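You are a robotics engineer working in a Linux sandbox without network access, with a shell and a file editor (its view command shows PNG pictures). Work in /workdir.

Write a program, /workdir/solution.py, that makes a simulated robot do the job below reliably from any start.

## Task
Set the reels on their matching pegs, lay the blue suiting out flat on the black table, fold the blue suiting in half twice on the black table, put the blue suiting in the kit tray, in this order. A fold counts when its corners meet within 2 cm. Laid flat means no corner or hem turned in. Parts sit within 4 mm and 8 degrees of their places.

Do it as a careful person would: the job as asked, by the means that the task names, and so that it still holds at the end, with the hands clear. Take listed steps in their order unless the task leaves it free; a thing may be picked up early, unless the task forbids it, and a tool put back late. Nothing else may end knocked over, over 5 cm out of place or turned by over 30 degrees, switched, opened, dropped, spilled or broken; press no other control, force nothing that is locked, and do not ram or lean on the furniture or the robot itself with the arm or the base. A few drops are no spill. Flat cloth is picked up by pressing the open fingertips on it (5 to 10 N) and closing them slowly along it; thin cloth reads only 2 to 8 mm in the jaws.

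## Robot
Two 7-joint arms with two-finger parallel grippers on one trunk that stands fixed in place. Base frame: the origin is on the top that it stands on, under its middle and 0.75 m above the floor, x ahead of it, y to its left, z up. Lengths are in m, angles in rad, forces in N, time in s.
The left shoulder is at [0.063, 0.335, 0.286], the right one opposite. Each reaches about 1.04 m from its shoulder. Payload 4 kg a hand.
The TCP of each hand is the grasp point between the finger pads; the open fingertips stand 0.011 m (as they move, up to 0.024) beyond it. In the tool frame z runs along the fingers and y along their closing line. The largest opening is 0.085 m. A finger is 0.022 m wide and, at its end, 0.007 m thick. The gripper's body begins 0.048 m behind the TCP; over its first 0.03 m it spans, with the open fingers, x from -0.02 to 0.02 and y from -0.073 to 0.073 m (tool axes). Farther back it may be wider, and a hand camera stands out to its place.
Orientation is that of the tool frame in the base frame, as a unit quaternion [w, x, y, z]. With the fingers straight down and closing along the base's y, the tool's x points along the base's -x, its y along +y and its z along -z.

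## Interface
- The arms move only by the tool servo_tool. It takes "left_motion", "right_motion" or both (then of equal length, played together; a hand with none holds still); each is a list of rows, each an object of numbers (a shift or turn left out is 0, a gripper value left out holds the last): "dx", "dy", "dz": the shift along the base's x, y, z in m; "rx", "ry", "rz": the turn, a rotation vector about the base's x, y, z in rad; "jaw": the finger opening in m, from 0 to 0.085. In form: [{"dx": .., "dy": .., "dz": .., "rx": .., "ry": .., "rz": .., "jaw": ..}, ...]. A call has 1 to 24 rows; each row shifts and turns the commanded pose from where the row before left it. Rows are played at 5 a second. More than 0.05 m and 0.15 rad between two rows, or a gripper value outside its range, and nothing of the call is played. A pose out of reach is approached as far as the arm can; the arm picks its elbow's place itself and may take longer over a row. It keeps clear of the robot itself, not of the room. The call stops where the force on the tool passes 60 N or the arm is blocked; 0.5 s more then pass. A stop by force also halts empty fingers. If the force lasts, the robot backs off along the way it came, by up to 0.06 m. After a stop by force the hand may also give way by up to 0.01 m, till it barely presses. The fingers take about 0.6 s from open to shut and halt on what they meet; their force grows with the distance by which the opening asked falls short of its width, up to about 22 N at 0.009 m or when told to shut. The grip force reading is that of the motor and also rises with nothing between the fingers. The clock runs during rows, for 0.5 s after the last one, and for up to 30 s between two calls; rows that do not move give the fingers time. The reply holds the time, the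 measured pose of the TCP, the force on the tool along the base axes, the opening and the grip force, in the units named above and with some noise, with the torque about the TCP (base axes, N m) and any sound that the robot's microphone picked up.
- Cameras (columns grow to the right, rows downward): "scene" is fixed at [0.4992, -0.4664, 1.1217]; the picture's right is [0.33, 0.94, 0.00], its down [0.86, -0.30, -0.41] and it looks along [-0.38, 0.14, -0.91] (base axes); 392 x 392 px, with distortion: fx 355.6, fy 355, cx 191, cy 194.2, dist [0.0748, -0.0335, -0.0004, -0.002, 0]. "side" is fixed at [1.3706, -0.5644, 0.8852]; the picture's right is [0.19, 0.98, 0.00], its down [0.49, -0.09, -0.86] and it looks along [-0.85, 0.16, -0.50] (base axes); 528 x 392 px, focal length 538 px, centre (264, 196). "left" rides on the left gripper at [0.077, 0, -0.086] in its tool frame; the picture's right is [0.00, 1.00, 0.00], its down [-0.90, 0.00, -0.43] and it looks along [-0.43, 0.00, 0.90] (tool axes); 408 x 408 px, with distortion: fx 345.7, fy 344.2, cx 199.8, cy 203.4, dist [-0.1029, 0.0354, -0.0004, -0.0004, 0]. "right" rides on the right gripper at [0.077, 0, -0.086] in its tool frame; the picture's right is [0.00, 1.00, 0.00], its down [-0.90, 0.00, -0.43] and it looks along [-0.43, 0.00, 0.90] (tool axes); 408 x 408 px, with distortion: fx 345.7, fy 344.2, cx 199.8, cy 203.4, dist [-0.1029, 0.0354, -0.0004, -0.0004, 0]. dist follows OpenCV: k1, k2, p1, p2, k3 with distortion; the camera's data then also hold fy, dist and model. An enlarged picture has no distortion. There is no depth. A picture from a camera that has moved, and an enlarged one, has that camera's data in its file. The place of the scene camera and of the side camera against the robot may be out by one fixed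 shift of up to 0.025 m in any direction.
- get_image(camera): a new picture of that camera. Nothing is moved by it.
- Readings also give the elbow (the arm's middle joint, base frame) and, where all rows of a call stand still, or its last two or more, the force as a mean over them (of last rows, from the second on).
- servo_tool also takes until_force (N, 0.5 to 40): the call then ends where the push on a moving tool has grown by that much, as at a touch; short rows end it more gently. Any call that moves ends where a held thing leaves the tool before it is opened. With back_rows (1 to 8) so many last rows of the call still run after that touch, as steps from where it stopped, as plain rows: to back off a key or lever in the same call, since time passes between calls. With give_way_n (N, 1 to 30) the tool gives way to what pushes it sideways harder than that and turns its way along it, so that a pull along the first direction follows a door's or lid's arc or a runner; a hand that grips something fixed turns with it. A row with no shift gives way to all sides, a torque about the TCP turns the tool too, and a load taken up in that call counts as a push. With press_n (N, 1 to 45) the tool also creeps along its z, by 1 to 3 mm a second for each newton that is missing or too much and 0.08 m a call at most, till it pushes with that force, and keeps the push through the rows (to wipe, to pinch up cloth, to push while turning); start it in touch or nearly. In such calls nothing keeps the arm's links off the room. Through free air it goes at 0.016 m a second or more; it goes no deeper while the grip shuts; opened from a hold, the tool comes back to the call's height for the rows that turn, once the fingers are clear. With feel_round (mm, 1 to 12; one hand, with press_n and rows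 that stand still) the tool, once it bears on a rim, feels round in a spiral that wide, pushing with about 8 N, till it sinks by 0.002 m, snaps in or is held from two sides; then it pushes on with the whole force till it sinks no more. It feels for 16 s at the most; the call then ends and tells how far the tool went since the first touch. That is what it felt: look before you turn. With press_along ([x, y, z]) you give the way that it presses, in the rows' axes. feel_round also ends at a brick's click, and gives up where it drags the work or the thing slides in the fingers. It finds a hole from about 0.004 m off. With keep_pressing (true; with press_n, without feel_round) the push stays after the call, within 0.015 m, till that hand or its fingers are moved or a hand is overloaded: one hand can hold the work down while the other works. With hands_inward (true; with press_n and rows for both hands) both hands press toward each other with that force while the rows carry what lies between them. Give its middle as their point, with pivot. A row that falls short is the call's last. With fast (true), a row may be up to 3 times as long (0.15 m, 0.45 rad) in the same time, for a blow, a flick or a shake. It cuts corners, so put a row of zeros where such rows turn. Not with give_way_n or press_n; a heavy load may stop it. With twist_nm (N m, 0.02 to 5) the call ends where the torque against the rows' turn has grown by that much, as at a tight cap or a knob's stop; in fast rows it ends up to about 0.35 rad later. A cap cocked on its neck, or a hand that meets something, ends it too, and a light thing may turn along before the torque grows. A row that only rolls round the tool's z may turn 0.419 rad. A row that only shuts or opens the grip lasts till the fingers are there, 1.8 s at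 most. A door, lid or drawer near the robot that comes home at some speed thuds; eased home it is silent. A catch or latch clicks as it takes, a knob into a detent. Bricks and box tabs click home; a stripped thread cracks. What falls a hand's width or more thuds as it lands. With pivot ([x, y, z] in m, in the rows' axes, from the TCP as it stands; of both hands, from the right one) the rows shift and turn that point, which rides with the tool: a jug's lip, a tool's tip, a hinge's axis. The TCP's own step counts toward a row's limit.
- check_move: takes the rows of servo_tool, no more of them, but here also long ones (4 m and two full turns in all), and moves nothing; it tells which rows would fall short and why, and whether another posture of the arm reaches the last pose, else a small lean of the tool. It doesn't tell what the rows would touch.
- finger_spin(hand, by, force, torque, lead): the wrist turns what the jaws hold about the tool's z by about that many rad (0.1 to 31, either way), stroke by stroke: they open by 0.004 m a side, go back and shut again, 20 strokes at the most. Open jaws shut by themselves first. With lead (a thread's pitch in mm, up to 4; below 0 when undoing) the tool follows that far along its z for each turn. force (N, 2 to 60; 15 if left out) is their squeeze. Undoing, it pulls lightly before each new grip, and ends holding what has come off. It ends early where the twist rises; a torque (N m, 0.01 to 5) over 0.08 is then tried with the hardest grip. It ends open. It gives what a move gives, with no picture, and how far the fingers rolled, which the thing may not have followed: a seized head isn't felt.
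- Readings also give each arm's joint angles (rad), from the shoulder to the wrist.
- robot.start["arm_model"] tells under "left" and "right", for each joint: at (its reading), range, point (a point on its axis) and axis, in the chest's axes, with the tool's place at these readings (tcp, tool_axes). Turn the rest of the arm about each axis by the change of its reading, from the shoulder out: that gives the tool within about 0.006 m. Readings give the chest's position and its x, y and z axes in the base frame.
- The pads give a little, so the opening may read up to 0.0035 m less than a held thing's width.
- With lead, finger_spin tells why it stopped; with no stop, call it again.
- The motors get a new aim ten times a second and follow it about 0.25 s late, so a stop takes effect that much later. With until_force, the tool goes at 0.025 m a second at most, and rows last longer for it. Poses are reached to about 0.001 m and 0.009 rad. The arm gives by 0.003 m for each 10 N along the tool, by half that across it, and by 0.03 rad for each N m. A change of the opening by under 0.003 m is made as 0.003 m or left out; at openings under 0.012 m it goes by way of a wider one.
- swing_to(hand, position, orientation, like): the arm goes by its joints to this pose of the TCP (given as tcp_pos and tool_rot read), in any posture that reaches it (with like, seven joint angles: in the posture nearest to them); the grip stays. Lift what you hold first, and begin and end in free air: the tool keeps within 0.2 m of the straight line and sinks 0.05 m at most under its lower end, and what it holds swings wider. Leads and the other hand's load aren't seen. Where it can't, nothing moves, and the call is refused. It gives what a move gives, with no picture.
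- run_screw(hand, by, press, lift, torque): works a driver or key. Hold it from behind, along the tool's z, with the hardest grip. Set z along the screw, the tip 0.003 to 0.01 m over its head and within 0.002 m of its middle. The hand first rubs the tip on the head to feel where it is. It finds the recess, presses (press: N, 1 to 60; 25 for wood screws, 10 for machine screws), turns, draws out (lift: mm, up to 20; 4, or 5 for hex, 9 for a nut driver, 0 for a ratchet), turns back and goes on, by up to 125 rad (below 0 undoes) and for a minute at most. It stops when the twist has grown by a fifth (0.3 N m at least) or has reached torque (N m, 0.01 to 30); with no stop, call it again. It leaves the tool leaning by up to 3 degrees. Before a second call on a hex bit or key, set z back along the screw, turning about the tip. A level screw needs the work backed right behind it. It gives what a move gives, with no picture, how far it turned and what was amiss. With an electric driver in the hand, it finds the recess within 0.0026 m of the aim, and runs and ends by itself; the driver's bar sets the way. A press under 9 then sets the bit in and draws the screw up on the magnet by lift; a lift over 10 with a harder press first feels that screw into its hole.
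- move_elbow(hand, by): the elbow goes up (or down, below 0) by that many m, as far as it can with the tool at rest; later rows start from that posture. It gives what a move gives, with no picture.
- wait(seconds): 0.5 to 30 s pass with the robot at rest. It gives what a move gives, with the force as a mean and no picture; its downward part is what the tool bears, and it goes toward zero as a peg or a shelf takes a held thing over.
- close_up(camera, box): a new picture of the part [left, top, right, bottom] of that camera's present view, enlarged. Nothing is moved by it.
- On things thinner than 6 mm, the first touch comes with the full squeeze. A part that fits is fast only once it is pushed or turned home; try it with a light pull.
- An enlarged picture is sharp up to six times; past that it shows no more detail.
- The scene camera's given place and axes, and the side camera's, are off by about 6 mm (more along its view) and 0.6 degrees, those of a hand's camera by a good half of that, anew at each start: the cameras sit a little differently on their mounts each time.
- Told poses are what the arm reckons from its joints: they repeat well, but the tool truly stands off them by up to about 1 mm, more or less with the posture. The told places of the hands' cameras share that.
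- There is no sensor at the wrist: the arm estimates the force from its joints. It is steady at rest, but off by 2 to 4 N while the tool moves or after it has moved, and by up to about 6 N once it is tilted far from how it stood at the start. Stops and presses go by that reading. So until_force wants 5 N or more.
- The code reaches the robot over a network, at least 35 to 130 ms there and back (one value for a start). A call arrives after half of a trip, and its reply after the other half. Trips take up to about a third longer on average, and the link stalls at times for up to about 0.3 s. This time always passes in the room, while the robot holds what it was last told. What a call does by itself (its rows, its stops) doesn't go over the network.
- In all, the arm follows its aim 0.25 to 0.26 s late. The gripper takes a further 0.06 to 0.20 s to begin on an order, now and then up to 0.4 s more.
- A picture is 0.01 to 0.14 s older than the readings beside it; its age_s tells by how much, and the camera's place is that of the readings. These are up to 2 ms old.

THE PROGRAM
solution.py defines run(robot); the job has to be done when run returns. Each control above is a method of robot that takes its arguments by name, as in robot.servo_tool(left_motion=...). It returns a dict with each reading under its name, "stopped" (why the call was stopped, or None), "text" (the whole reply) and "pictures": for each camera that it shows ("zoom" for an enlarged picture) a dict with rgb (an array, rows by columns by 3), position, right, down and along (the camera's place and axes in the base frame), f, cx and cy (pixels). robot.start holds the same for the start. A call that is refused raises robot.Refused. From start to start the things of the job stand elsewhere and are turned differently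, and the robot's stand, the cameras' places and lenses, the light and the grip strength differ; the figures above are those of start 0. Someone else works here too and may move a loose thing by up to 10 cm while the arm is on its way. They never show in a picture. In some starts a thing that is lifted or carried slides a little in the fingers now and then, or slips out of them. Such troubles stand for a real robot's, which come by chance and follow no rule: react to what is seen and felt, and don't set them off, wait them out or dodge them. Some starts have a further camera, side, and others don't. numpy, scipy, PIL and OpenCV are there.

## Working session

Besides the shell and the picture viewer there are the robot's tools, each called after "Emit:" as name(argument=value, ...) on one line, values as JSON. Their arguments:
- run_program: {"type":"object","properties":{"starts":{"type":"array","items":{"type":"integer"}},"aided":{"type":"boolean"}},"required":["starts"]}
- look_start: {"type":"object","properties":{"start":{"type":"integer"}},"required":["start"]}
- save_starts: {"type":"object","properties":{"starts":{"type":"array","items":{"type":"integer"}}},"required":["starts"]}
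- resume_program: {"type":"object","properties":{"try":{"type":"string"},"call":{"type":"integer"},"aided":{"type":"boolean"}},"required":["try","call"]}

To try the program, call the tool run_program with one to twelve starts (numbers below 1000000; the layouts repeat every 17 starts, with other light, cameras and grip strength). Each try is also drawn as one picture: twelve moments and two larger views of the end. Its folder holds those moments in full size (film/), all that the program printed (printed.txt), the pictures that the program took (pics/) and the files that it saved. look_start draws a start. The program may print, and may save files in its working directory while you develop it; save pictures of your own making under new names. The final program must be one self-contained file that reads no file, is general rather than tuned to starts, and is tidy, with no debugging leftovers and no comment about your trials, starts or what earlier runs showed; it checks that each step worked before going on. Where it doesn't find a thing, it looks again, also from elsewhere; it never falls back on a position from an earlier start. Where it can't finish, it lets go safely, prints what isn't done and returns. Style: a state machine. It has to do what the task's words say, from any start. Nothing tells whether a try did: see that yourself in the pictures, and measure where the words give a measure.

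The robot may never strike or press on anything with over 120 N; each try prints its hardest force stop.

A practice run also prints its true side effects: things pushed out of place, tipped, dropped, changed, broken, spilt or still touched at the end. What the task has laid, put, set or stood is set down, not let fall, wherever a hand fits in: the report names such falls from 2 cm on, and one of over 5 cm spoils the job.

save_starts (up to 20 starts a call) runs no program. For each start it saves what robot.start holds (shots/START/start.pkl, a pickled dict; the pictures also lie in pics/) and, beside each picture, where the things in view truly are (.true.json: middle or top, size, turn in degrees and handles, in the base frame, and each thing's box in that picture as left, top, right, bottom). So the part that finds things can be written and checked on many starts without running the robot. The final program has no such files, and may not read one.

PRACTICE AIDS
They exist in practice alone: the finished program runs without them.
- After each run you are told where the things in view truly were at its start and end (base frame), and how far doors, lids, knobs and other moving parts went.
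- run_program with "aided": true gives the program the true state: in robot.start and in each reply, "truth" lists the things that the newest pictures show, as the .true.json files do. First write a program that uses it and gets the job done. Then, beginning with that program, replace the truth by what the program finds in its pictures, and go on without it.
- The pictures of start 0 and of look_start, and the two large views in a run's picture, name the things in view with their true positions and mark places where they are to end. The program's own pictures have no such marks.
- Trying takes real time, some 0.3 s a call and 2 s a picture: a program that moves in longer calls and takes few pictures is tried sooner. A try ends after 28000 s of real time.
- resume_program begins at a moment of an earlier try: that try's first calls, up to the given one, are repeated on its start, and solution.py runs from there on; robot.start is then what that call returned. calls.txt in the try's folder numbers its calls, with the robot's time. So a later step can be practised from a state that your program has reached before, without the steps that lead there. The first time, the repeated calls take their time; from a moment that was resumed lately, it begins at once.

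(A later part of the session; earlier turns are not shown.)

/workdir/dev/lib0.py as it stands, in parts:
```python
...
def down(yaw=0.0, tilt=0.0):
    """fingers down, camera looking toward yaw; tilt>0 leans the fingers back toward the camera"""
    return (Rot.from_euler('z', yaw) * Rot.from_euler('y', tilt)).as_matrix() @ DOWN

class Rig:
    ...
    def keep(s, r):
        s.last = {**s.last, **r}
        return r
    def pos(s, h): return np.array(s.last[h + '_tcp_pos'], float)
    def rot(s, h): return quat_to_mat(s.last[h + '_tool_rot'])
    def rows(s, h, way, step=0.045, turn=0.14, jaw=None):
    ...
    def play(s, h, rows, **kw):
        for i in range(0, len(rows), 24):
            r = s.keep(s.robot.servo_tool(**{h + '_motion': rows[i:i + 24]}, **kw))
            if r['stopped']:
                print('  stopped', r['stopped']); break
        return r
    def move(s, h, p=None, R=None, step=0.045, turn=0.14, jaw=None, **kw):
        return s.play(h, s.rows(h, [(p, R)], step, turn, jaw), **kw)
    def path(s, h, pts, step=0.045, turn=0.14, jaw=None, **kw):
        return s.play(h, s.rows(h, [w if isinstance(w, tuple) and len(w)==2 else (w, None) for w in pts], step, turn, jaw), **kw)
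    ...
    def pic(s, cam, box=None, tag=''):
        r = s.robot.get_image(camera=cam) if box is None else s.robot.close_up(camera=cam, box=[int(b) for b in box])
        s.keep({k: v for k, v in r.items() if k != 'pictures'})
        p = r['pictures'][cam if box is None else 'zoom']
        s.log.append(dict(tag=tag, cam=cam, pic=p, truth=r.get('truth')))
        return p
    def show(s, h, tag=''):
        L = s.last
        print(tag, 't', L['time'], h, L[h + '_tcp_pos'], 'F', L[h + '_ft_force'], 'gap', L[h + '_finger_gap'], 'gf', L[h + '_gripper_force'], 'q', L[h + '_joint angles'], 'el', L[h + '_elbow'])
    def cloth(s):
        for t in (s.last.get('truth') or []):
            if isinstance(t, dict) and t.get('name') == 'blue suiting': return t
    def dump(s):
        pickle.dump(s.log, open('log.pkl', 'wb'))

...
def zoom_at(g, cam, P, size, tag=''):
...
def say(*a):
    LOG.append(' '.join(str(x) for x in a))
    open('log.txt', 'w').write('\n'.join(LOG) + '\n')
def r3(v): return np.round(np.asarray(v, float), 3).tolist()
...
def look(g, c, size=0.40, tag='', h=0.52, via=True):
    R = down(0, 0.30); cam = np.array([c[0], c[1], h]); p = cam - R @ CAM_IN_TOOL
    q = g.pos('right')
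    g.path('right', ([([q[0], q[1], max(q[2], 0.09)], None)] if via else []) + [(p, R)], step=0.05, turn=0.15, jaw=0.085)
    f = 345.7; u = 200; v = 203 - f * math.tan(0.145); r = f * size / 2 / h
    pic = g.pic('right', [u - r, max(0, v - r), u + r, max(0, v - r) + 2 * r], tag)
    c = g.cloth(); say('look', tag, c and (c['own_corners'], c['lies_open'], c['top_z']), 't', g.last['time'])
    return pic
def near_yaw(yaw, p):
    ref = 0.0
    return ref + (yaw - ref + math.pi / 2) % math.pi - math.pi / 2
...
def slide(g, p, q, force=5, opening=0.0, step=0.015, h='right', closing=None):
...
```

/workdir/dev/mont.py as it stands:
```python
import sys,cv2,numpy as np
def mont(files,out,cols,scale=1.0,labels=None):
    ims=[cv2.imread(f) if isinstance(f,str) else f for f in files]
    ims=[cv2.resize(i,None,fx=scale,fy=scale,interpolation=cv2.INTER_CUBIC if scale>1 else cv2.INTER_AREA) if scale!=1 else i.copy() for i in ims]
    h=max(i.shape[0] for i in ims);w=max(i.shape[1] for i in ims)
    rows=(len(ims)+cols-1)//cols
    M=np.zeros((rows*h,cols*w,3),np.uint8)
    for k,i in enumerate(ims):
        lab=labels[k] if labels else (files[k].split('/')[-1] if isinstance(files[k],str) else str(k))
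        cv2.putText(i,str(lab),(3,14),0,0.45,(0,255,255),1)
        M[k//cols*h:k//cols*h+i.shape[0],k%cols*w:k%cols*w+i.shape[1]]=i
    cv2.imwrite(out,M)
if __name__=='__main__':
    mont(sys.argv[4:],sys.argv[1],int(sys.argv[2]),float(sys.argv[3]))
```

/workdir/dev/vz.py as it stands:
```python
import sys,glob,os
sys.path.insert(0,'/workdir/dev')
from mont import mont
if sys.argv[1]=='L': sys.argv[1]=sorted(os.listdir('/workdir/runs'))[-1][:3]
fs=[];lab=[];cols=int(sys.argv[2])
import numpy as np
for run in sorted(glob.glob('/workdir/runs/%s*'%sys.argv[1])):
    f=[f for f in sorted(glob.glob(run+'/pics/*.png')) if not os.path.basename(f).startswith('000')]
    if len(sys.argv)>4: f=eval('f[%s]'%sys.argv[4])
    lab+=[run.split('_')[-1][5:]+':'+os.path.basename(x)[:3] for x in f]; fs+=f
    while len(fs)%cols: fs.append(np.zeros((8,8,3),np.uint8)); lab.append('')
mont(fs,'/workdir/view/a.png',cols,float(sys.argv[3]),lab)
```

View /workdir/view/a.png

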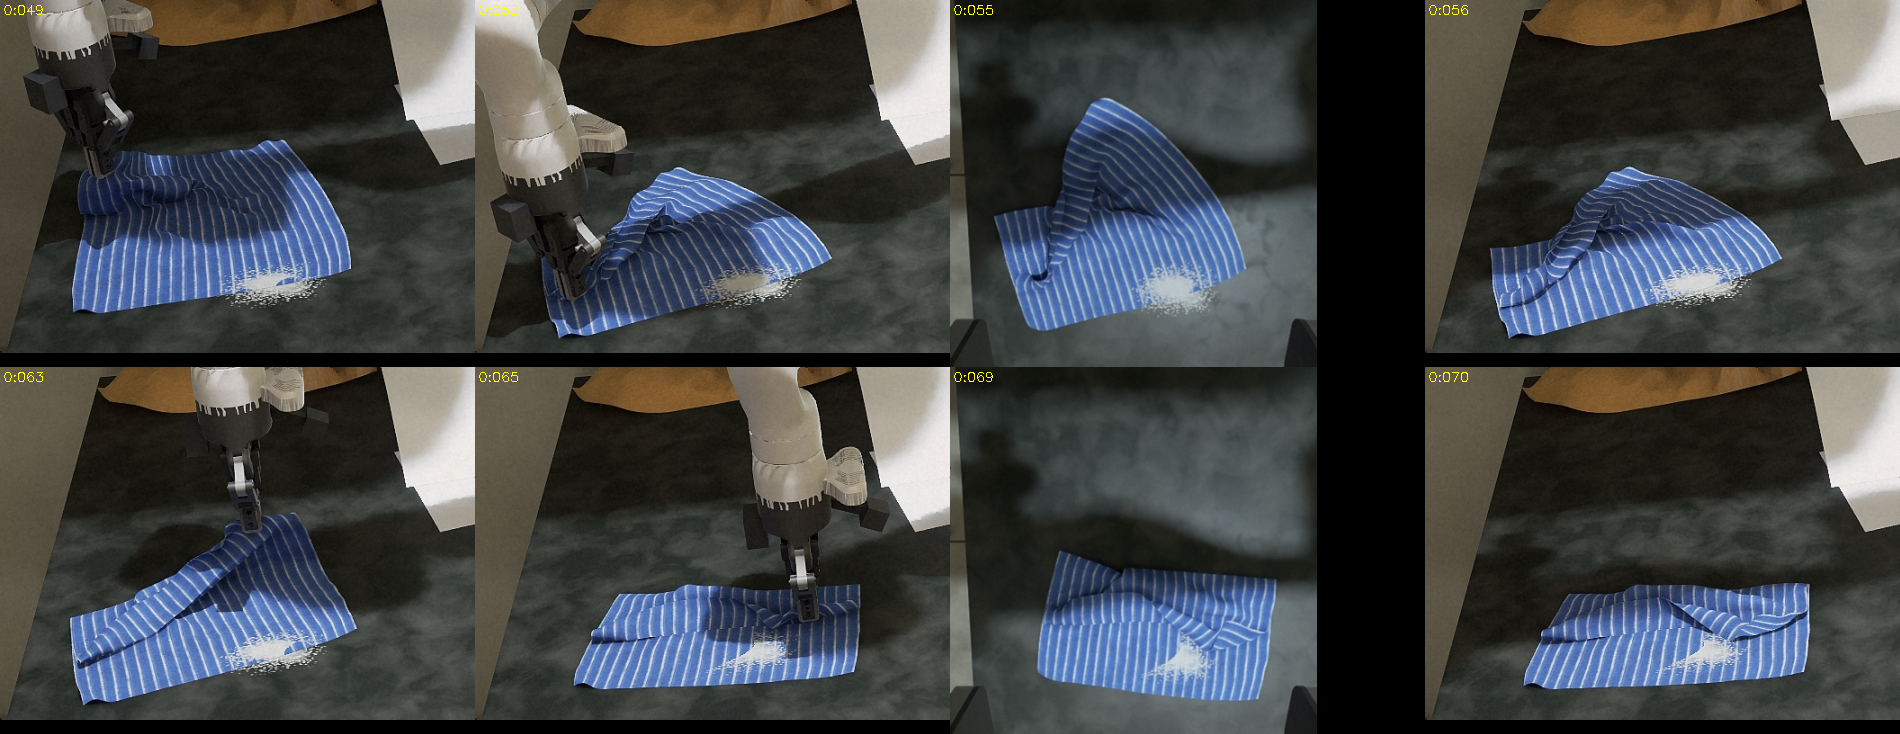

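```bash
cd /workdir; sed -i 's/^    ref = 0.0$/    ref = 0.9/' dev/lib0.py; cat >> dev/lib0.py <<'E'
def side(g, P, size, tag=''):
    return zoom_at(g, 'side', P, size, tag)
def tip_z(tilt): return 0.0245 * math.cos(tilt) + 0.011 * abs(math.sin(tilt))
def grab2(g, h, xy, yaw, tilt, opening=0.04, force=7, n=6):
    R = down(yaw, tilt)
    g.path(h, [([xy[0], xy[1], 0.08], R), ([xy[0], xy[1], tip_z(tilt) + 0.001], None)], jaw=opening, step=0.05, turn=0.15)
    g.play(h, [{'jaw': opening}] * 2, press_n=force, press_along=[0, 0, -1]); p1 = g.pos(h); f1 = g.last[h + '_ft_force'][2]
    g.play(h, [{'jaw': float(j)} for j in np.linspace(opening, 0, n + 1)[1:]], press_n=force, press_along=[0, 0, -1])
    say('grab', h, r3(xy), 'at', r3(p1), f1, g.pos(h)[2], g.last[h + '_ft_force'][2], 'gap', g.last[h + '_finger_gap'], 'q', g.last[h + '_joint angles'], 't', g.last['time'])
    return g.last[h + '_finger_gap']
def both(g, ways, step=0.02, turn=0.1, jaw=None, **kw):
    """ways: list of {hand: (p, R)}"""
    cur = {h: (g.pos(h), g.rot(h)) for h in ('left', 'right')}; rows = {'left': [], 'right': []}
    for w in ways:
        d = {}
        for h in cur:
            p, R = cur[h]; q, Q = w.get(h, (p, R)); q = np.array(q, float); Q = R if Q is None else Q
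            d[h] = (q - p, Rot.from_matrix(Q @ R.T).as_rotvec()); cur[h] = (q, Q)
        n = max(1, *[math.ceil(np.linalg.norm(a) / step) for a, b in d.values()], *[math.ceil(np.linalg.norm(b) / turn) for a, b in d.values()])
        for h in cur:
            row = dict(zip(('dx', 'dy', 'dz', 'rx', 'ry', 'rz'), map(float, [*(d[h][0] / n), *(d[h][1] / n)])))
            if jaw is not None: row['jaw'] = jaw
            rows[h] += [row] * n
    for i in range(0, len(rows['left']), 24):
        r = g.keep(g.robot.servo_tool(left_motion=rows['left'][i:i + 24], right_motion=rows['right'][i:i + 24], **kw))
        if r['stopped']: say('STOPPED', r['stopped']); break
    say('both err', r3(g.pos('left') - cur['left'][0]), r3(g.pos('right') - cur['right'][0]), 'gaps', g.last['left_finger_gap'], g.last['right_finger_gap'], 'F', g.last['left_ft_force'], g.last['right_ft_force'])
def unit(v): v = np.array(v, float); return v / np.linalg.norm(v)
D = math.radians
E
cat > dev/e8.py <<'E'
def run(robot):
    g = Rig(robot); g.keep(robot.wait(seconds=0.5))
    g.cams={'side':g.pic('side')}
    slide(g,[0.205,-0.60],[0.33,-0.45])
    look(g,[0.2,-0.58],0.44,'moved')
    C=np.array(g.cloth()['own_corners'])[:,:2]; m=C.mean(0)
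    P=[c+unit(m-c)*0.03 for c in C]
    grab2(g,'right',P[0],D(135),0)
    g.path('left',[([0.36,-0.30,0.22],down(D(45),D(30))),([0.16,-0.46,0.12],None)],jaw=0.04); g.show('left')
    grab2(g,'left',P[1],D(45),D(30))
    side(g,[0.2,-0.55,0.1],0.6); g.pic('scene')
    pts=[(0.1,0.06),(0.3,0.115),(0.5,0.135),(0.72,0.11),(0.9,0.06),(1,0.04)]
    W=[{'left':([*(P[1]+(P[2]-P[1])*s),z],down(D(45+90*s),D(30))),'right':([*(P[0]+(P[3]-P[0])*s),z],down(D(135-90*s),0))} for s,z in pts]
    for k in range(0,6,2):
        both(g,W[k:k+2],step=0.015)
        side(g,[0.2,-0.57,0.05],0.4); say(g.cloth()['own_corners'])
    g.keep(robot.servo_tool(left_motion=[{'jaw':0.04},{'dz':0.04},{'dz':0.04}],right_motion=[{'jaw':0.04},{'dz':0.04},{'dz':0.04}]))
    g.move('left',[0.45,-0.15,0.25])
    look(g,[0.2,-0.58],0.44,'folded')
    side(g,[0.25,-0.57,0.05],0.4)
    g.dump()
E
cat dev/lib0.py dev/e8.py > solution.py
```

```text
(no output)
```

Emit:
resume_program(try="runs/006_start0", call=30, aided=true)

```text
start 0: the program ran to its end; ended at 108 s after 27 calls; force stops 0; side effects: none; picture: runs/011_start0/film.png
truly, at the start (base frame, m): kit tray middle [0.19, -0.056, 0.02], turned -4.0 degrees; cream thread reel middle [0.235, -0.129, 0.031], turned -4.0 degrees; teal thread reel middle [0.131, -0.114, 0.031], turned -4.0 degrees; orange thread reel middle [0.149, -0.033, 0.031], turned -4.0 degrees; purple thread reel middle [0.246, -0.048, 0.031], turned -4.0 degrees; blue suiting middle [0.043, -0.79, 0.013], its own corners [[-0.052, -0.8, 0.0], [-0.028, -0.708, 0.0], [0.006, -0.696, 0.003], [0.137, -0.892, 0.0]], 33% lying open; black table top [-0.057, -0.129, 0.0], turned 90.0 degrees; kit tray top [0.188, -0.086, 0.005], turned -4.0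 degrees
truly, at the end (base frame, m): kit tray middle [0.19, -0.056, 0.02], turned -4.0 degrees; cream thread reel middle [0.235, -0.129, 0.031], turned -4.0 degrees; teal thread reel middle [0.131, -0.114, 0.031], turned -4.0 degrees; orange thread reel middle [0.149, -0.033, 0.031], turned -4.0 degrees; purple thread reel middle [0.246, -0.048, 0.031], turned -4.0 degrees; blue suiting middle [0.277, -0.536, 0.004], its own corners [[0.141, -0.532, 0.0], [0.317, -0.469, 0.002], [0.401, -0.434, -0.003], [0.313, -0.707, 0.0]], 59% lying open; black table top [-0.057, -0.129, 0.0], turned 90.0 degrees; kit tray top [0.188, -0.086, 0.005], turned -4.0 degrees
 t 88.7 left [0.1601, -0.4605, 0.1194] F [1.1, 0.3, -1.8] gap 0.0404 gf 0.0 q [1.229, 1.267, -0.253, 0.401, -0.227, 1.234, 1.131] el [0.2001, -0.0462, 0.413]
```

```bash
cd /workdir; python3 dev/vz.py L 4 0.9 1:; cut -c1-190 runs/$(ls runs | tail -1)/log.txt
```

```text
slide [0.205, -0.6] [0.33, -0.45] z 0.0264 [1.9, 0.6, 0.8] [0.33, -0.45, 0.025] [-1.2, -1.1, 6.0] dt 0.8 3.4
look moved ([[0.076, -0.734, 0.0], [0.075, -0.46, 0.0], [0.349, -0.433, 0.001], [0.359, -0.719, 0.0]], 0.98, 0.009) t 76.9
grab right [0.097, -0.712] at [0.096, -0.713, 0.024] 1.7 0.0251 7.7 gap 0.0 q [-1.567, 0.653, -0.112, 2.07, 0.148, 0.417, 0.557] t 85.1
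grab left [0.097, -0.48] at [0.098, -0.481, 0.026] 3.9 0.0279 7.2 gap 0.002 q [1.312, 1.375, -0.262, 0.459, -0.225, 1.033, 1.117] t 94.3
both err [0.0, 0.003, -0.011] [-0.001, 0.0, -0.003] gaps 0.002 0.0 F [2.9, 1.2, -2.0] [-0.2, 1.3, -1.3]
[[0.045, -0.668, 0.0], [0.152, -0.48, 0.06], [0.352, -0.432, 0.001], [0.327, -0.716, 0.0]]
both err [-0.0, -0.0, 0.001] [0.0, -0.001, -0.0] gaps 0.002 0.0 F [0.9, -0.4, -3.7] [0.5, -0.4, 1.4]
[[0.09, -0.565, 0.0], [0.261, -0.48, 0.065], [0.38, -0.434, 0.001], [0.312, -0.712, 0.0]]
both err [0.0, 0.0, -0.0] [-0.0, 0.0, -0.0] gaps 0.002 0.0 F [1.0, 1.7, -3.9] [0.8, -0.4, 1.5]
[[0.141, -0.532, 0.0], [0.325, -0.478, 0.004], [0.401, -0.434, -0.003], [0.313, -0.707, 0.0]]
look folded ([[0.141, -0.532, 0.0], [0.317, -0.469, 0.002], [0.401, -0.434, -0.003], [0.313, -0.707, 0.0]], 0.59, 0.036) t 108.3
```

View /workdir/view/a.png

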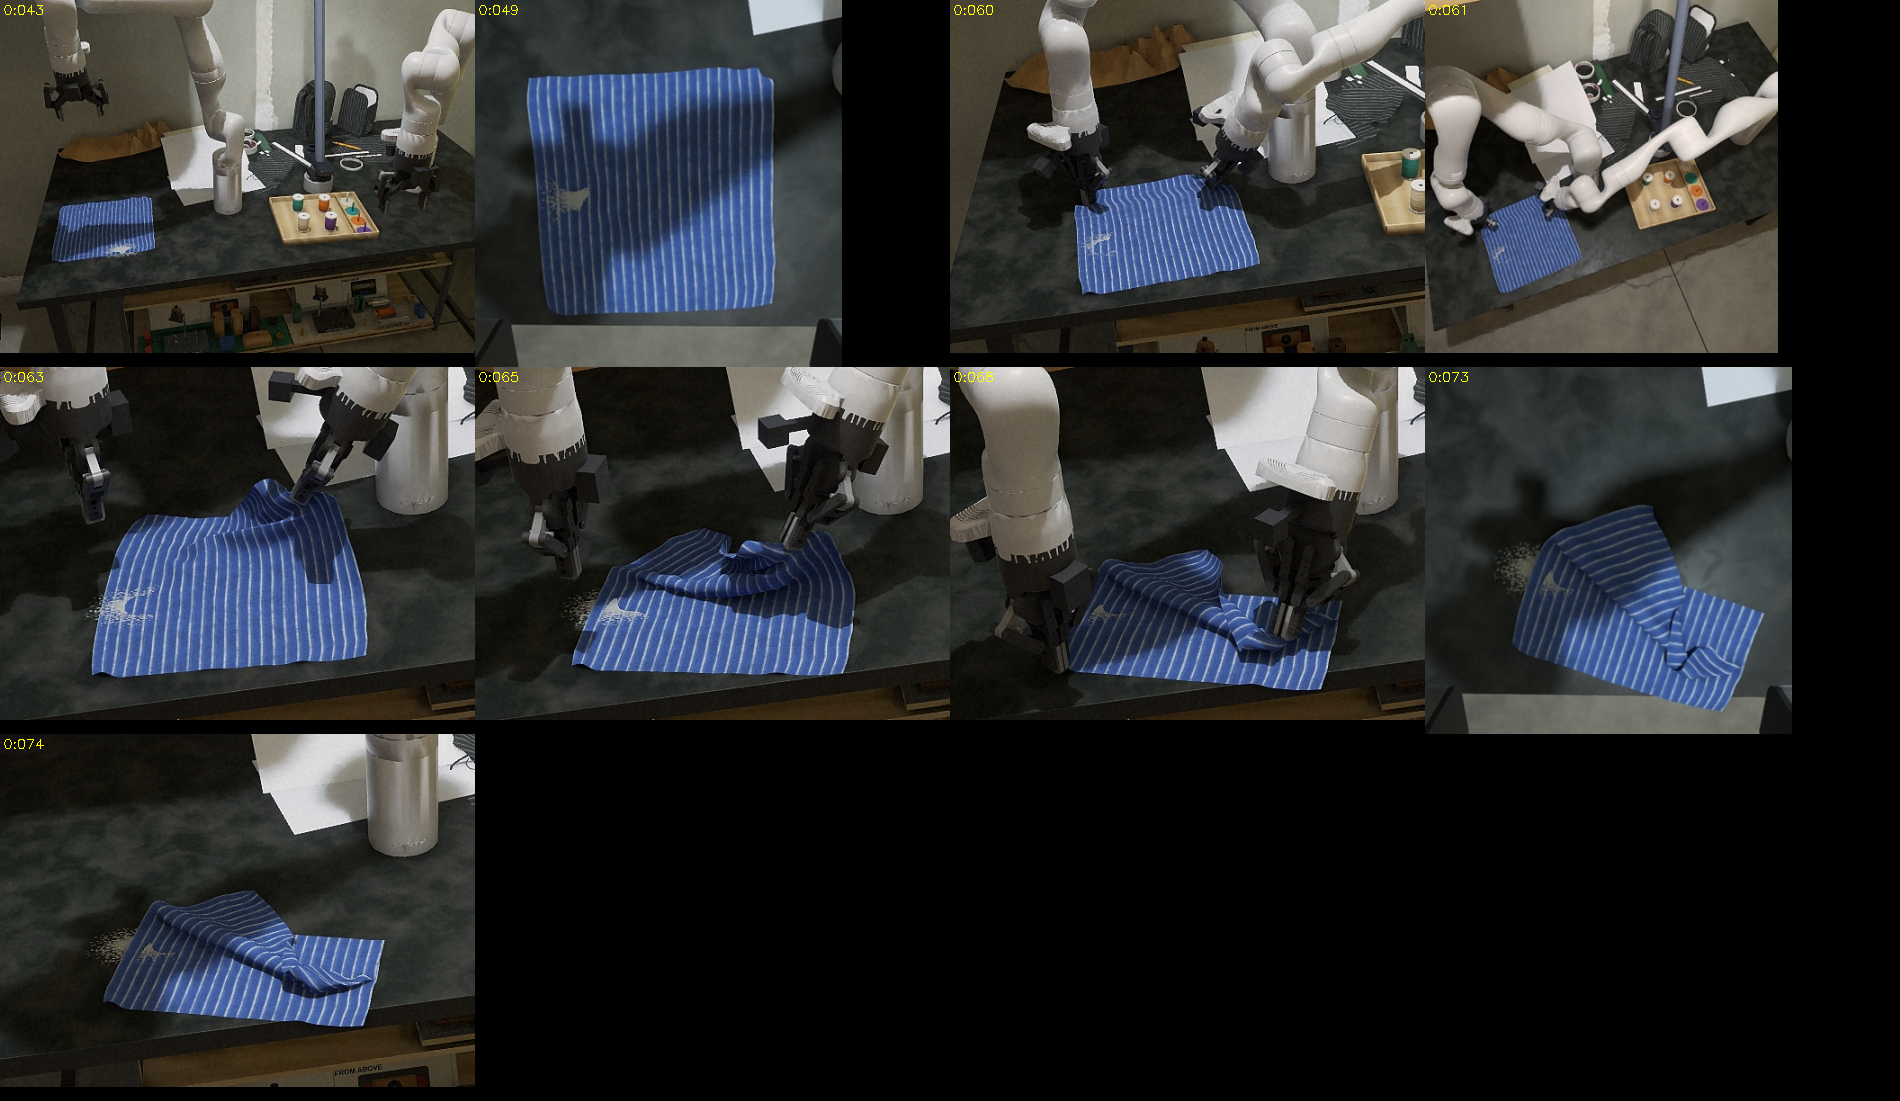

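```bash
cd /workdir
cat > dev/e9.py <<'E'
def run(robot):
    g = Rig(robot); g.keep(robot.wait(seconds=0.5)); h='right'
    k=0
    for op,n,force,wait in ((0.04,6,7,2),(0.04,1,7,2),(0.04,3,10,4),(0.05,1,7,2),(0.05,4,7,4),(0.03,1,8,4),(0.035,2,8,4),(0.06,2,8,4)):
      res=[];t0=g.last['time']
      for yaw in (0,45,90,135):
        C=np.array(g.cloth()['own_corners'])[:,:2]
        u=0.15+0.7*((k*0.618)%1); v=0.15+0.7*((k*0.382*0.77)%1); k+=1
        xy=(C[0]*(1-u)+C[1]*u)*(1-v)+(C[3]*(1-u)+C[2]*u)*v
        g.path(h, [([xy[0], xy[1], 0.05], down(D(yaw))), ([xy[0], xy[1], 0.0245], None)], jaw=op, step=0.05, turn=0.15)
        g.play(h, [{'jaw': op}] * wait, press_n=force); f1 = g.last[h + '_ft_force'][2]
        t1=g.last['time']
        g.play(h, [{'jaw': float(j)} for j in np.linspace(op, 0, n + 1)[1:]], press_n=force)
        gap=g.last[h + '_finger_gap']; t2=g.last['time']
        g.play(h,[{'dz':0.01}]*2+[{'dz':-0.01}]*2); gap2=g.last[h + '_finger_gap']
        g.play(h,[{'jaw':op},{'dz':0.025}])
        res.append((f1,gap,gap2,round(t2-t1,1)))
      say(op,n,force,wait,res,g.cloth()['lies_open'])
      if k%16==0: look(g,[0.09,-0.72],0.36,'x')
    g.dump()
E
cat dev/lib0.py dev/e9.py > solution.py
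```

```text
(no output)
```

Emit:
resume_program(try="runs/006_start0", call=30, aided=true)

```text
start 0: the program ran to its end; ended at 436 s after 165 calls; force stops 0; side effects: none; picture: runs/012_start0/film.png
truly, at the start (base frame, m): kit tray middle [0.19, -0.056, 0.02], turned -4.0 degrees; cream thread reel middle [0.235, -0.129, 0.031], turned -4.0 degrees; teal thread reel middle [0.131, -0.114, 0.031], turned -4.0 degrees; orange thread reel middle [0.149, -0.033, 0.031], turned -4.0 degrees; purple thread reel middle [0.246, -0.048, 0.031], turned -4.0 degrees; blue suiting middle [0.043, -0.79, 0.013], its own corners [[-0.052, -0.8, 0.0], [-0.028, -0.708, 0.0], [0.006, -0.696, 0.003], [0.137, -0.892, 0.0]], 33% lying open; black table top [-0.057, -0.129, 0.0], turned 90.0 degrees; kit tray top [0.188, -0.086, 0.005], turned -4.0 degrees
truly, at the end (base frame, m): kit tray middle [0.19, -0.056, 0.02], turned -4.0 degrees; cream thread reel middle [0.235, -0.129, 0.031], turned -4.0 degrees; teal thread reel middle [0.131, -0.114, 0.031], turned -4.0 degrees; orange thread reel middle [0.149, -0.033, 0.031], turned -4.0 degrees; purple thread reel middle [0.246, -0.048, 0.031], turned -4.0 degrees; blue suiting middle [0.089, -0.72, 0.004], its own corners [[-0.014, -0.847, 0.0], [-0.04, -0.601, 0.0], [0.215, -0.573, 0.001], [0.214, -0.849, 0.0]], 78% lying open; black table top [-0.057, -0.129, 0.0], turned 90.0 degrees; kit tray top [0.188, -0.086, 0.005], turned -4.0 degrees
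```

```bash
cd /workdir; python3 dev/vz.py L 2 1.5; cut -c1-190 runs/$(ls runs | tail -1)/log.txt
```

```text
0.04 6 7 2 [(8.6, 0.002, 0.002, 3.0), (9.3, 0.002, 0.002, 3.3), (6.0, 0.002, 0.002, 2.9), (11.7, 0.0012, 0.0008, 3.0)] 0.9
0.04 1 7 2 [(6.4, 0.0024, 0.002, 5.6), (6.6, 0.002, 0.002, 2.1), (6.4, 0.004, 0.002, 5.6), (8.7, 0.0036, 0.0016, 5.6)] 0.89
0.04 3 10 4 [(9.7, 0.0052, 0.002, 6.8), (10.3, 0.002, 0.002, 2.0), (10.5, 0.002, 0.002, 3.8), (9.0, 0.0008, 0.0008, 2.4)] 0.91
0.05 1 7 2 [(6.0, 0.0072, 0.002, 1.9), (4.8, 0.0024, 0.002, 5.6), (5.8, 0.0044, 0.002, 5.6), (7.8, 0.0028, 0.002, 5.5)] 0.8
look x ([[-0.018, -0.863, 0.0], [-0.023, -0.599, 0.0], [0.219, -0.579, 0.0], [0.213, -0.866, 0.0]], 0.8, 0.031) t 244.8
0.05 4 7 4 [(7.2, 0.0096, 0.0024, 2.9), (7.7, 0.0024, 0.0024, 7.4), (7.2, 0.002, 0.002, 2.9), (8.2, 0.0036, 0.002, 7.0)] 0.78
0.03 1 8 4 [(7.4, 0.0032, 0.0016, 5.5), (7.1, 0.002, 0.002, 1.6), (7.6, 0.0016, 0.0016, 1.2), (9.2, 0.0, 0.0, 1.8)] 0.82
0.035 2 8 4 [(8.5, 0.002, 0.0016, 6.0), (9.0, 0.002, 0.002, 1.8), (9.1, 0.008, 0.002, 6.3), (8.3, 0.0, 0.0, 6.3)] 0.82
0.06 2 8 4 [(9.0, 0.0032, 0.0024, 7.2), (7.4, 0.0028, 0.0028, 6.7), (7.5, 0.0028, 0.002, 6.7), (9.2, 0.002, 0.002, 2.7)] 0.78
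look x ([[-0.014, -0.847, 0.0], [-0.04, -0.601, 0.0], [0.215, -0.573, 0.001], [0.214, -0.849, 0.0]], 0.78, 0.025) t 436.0
```

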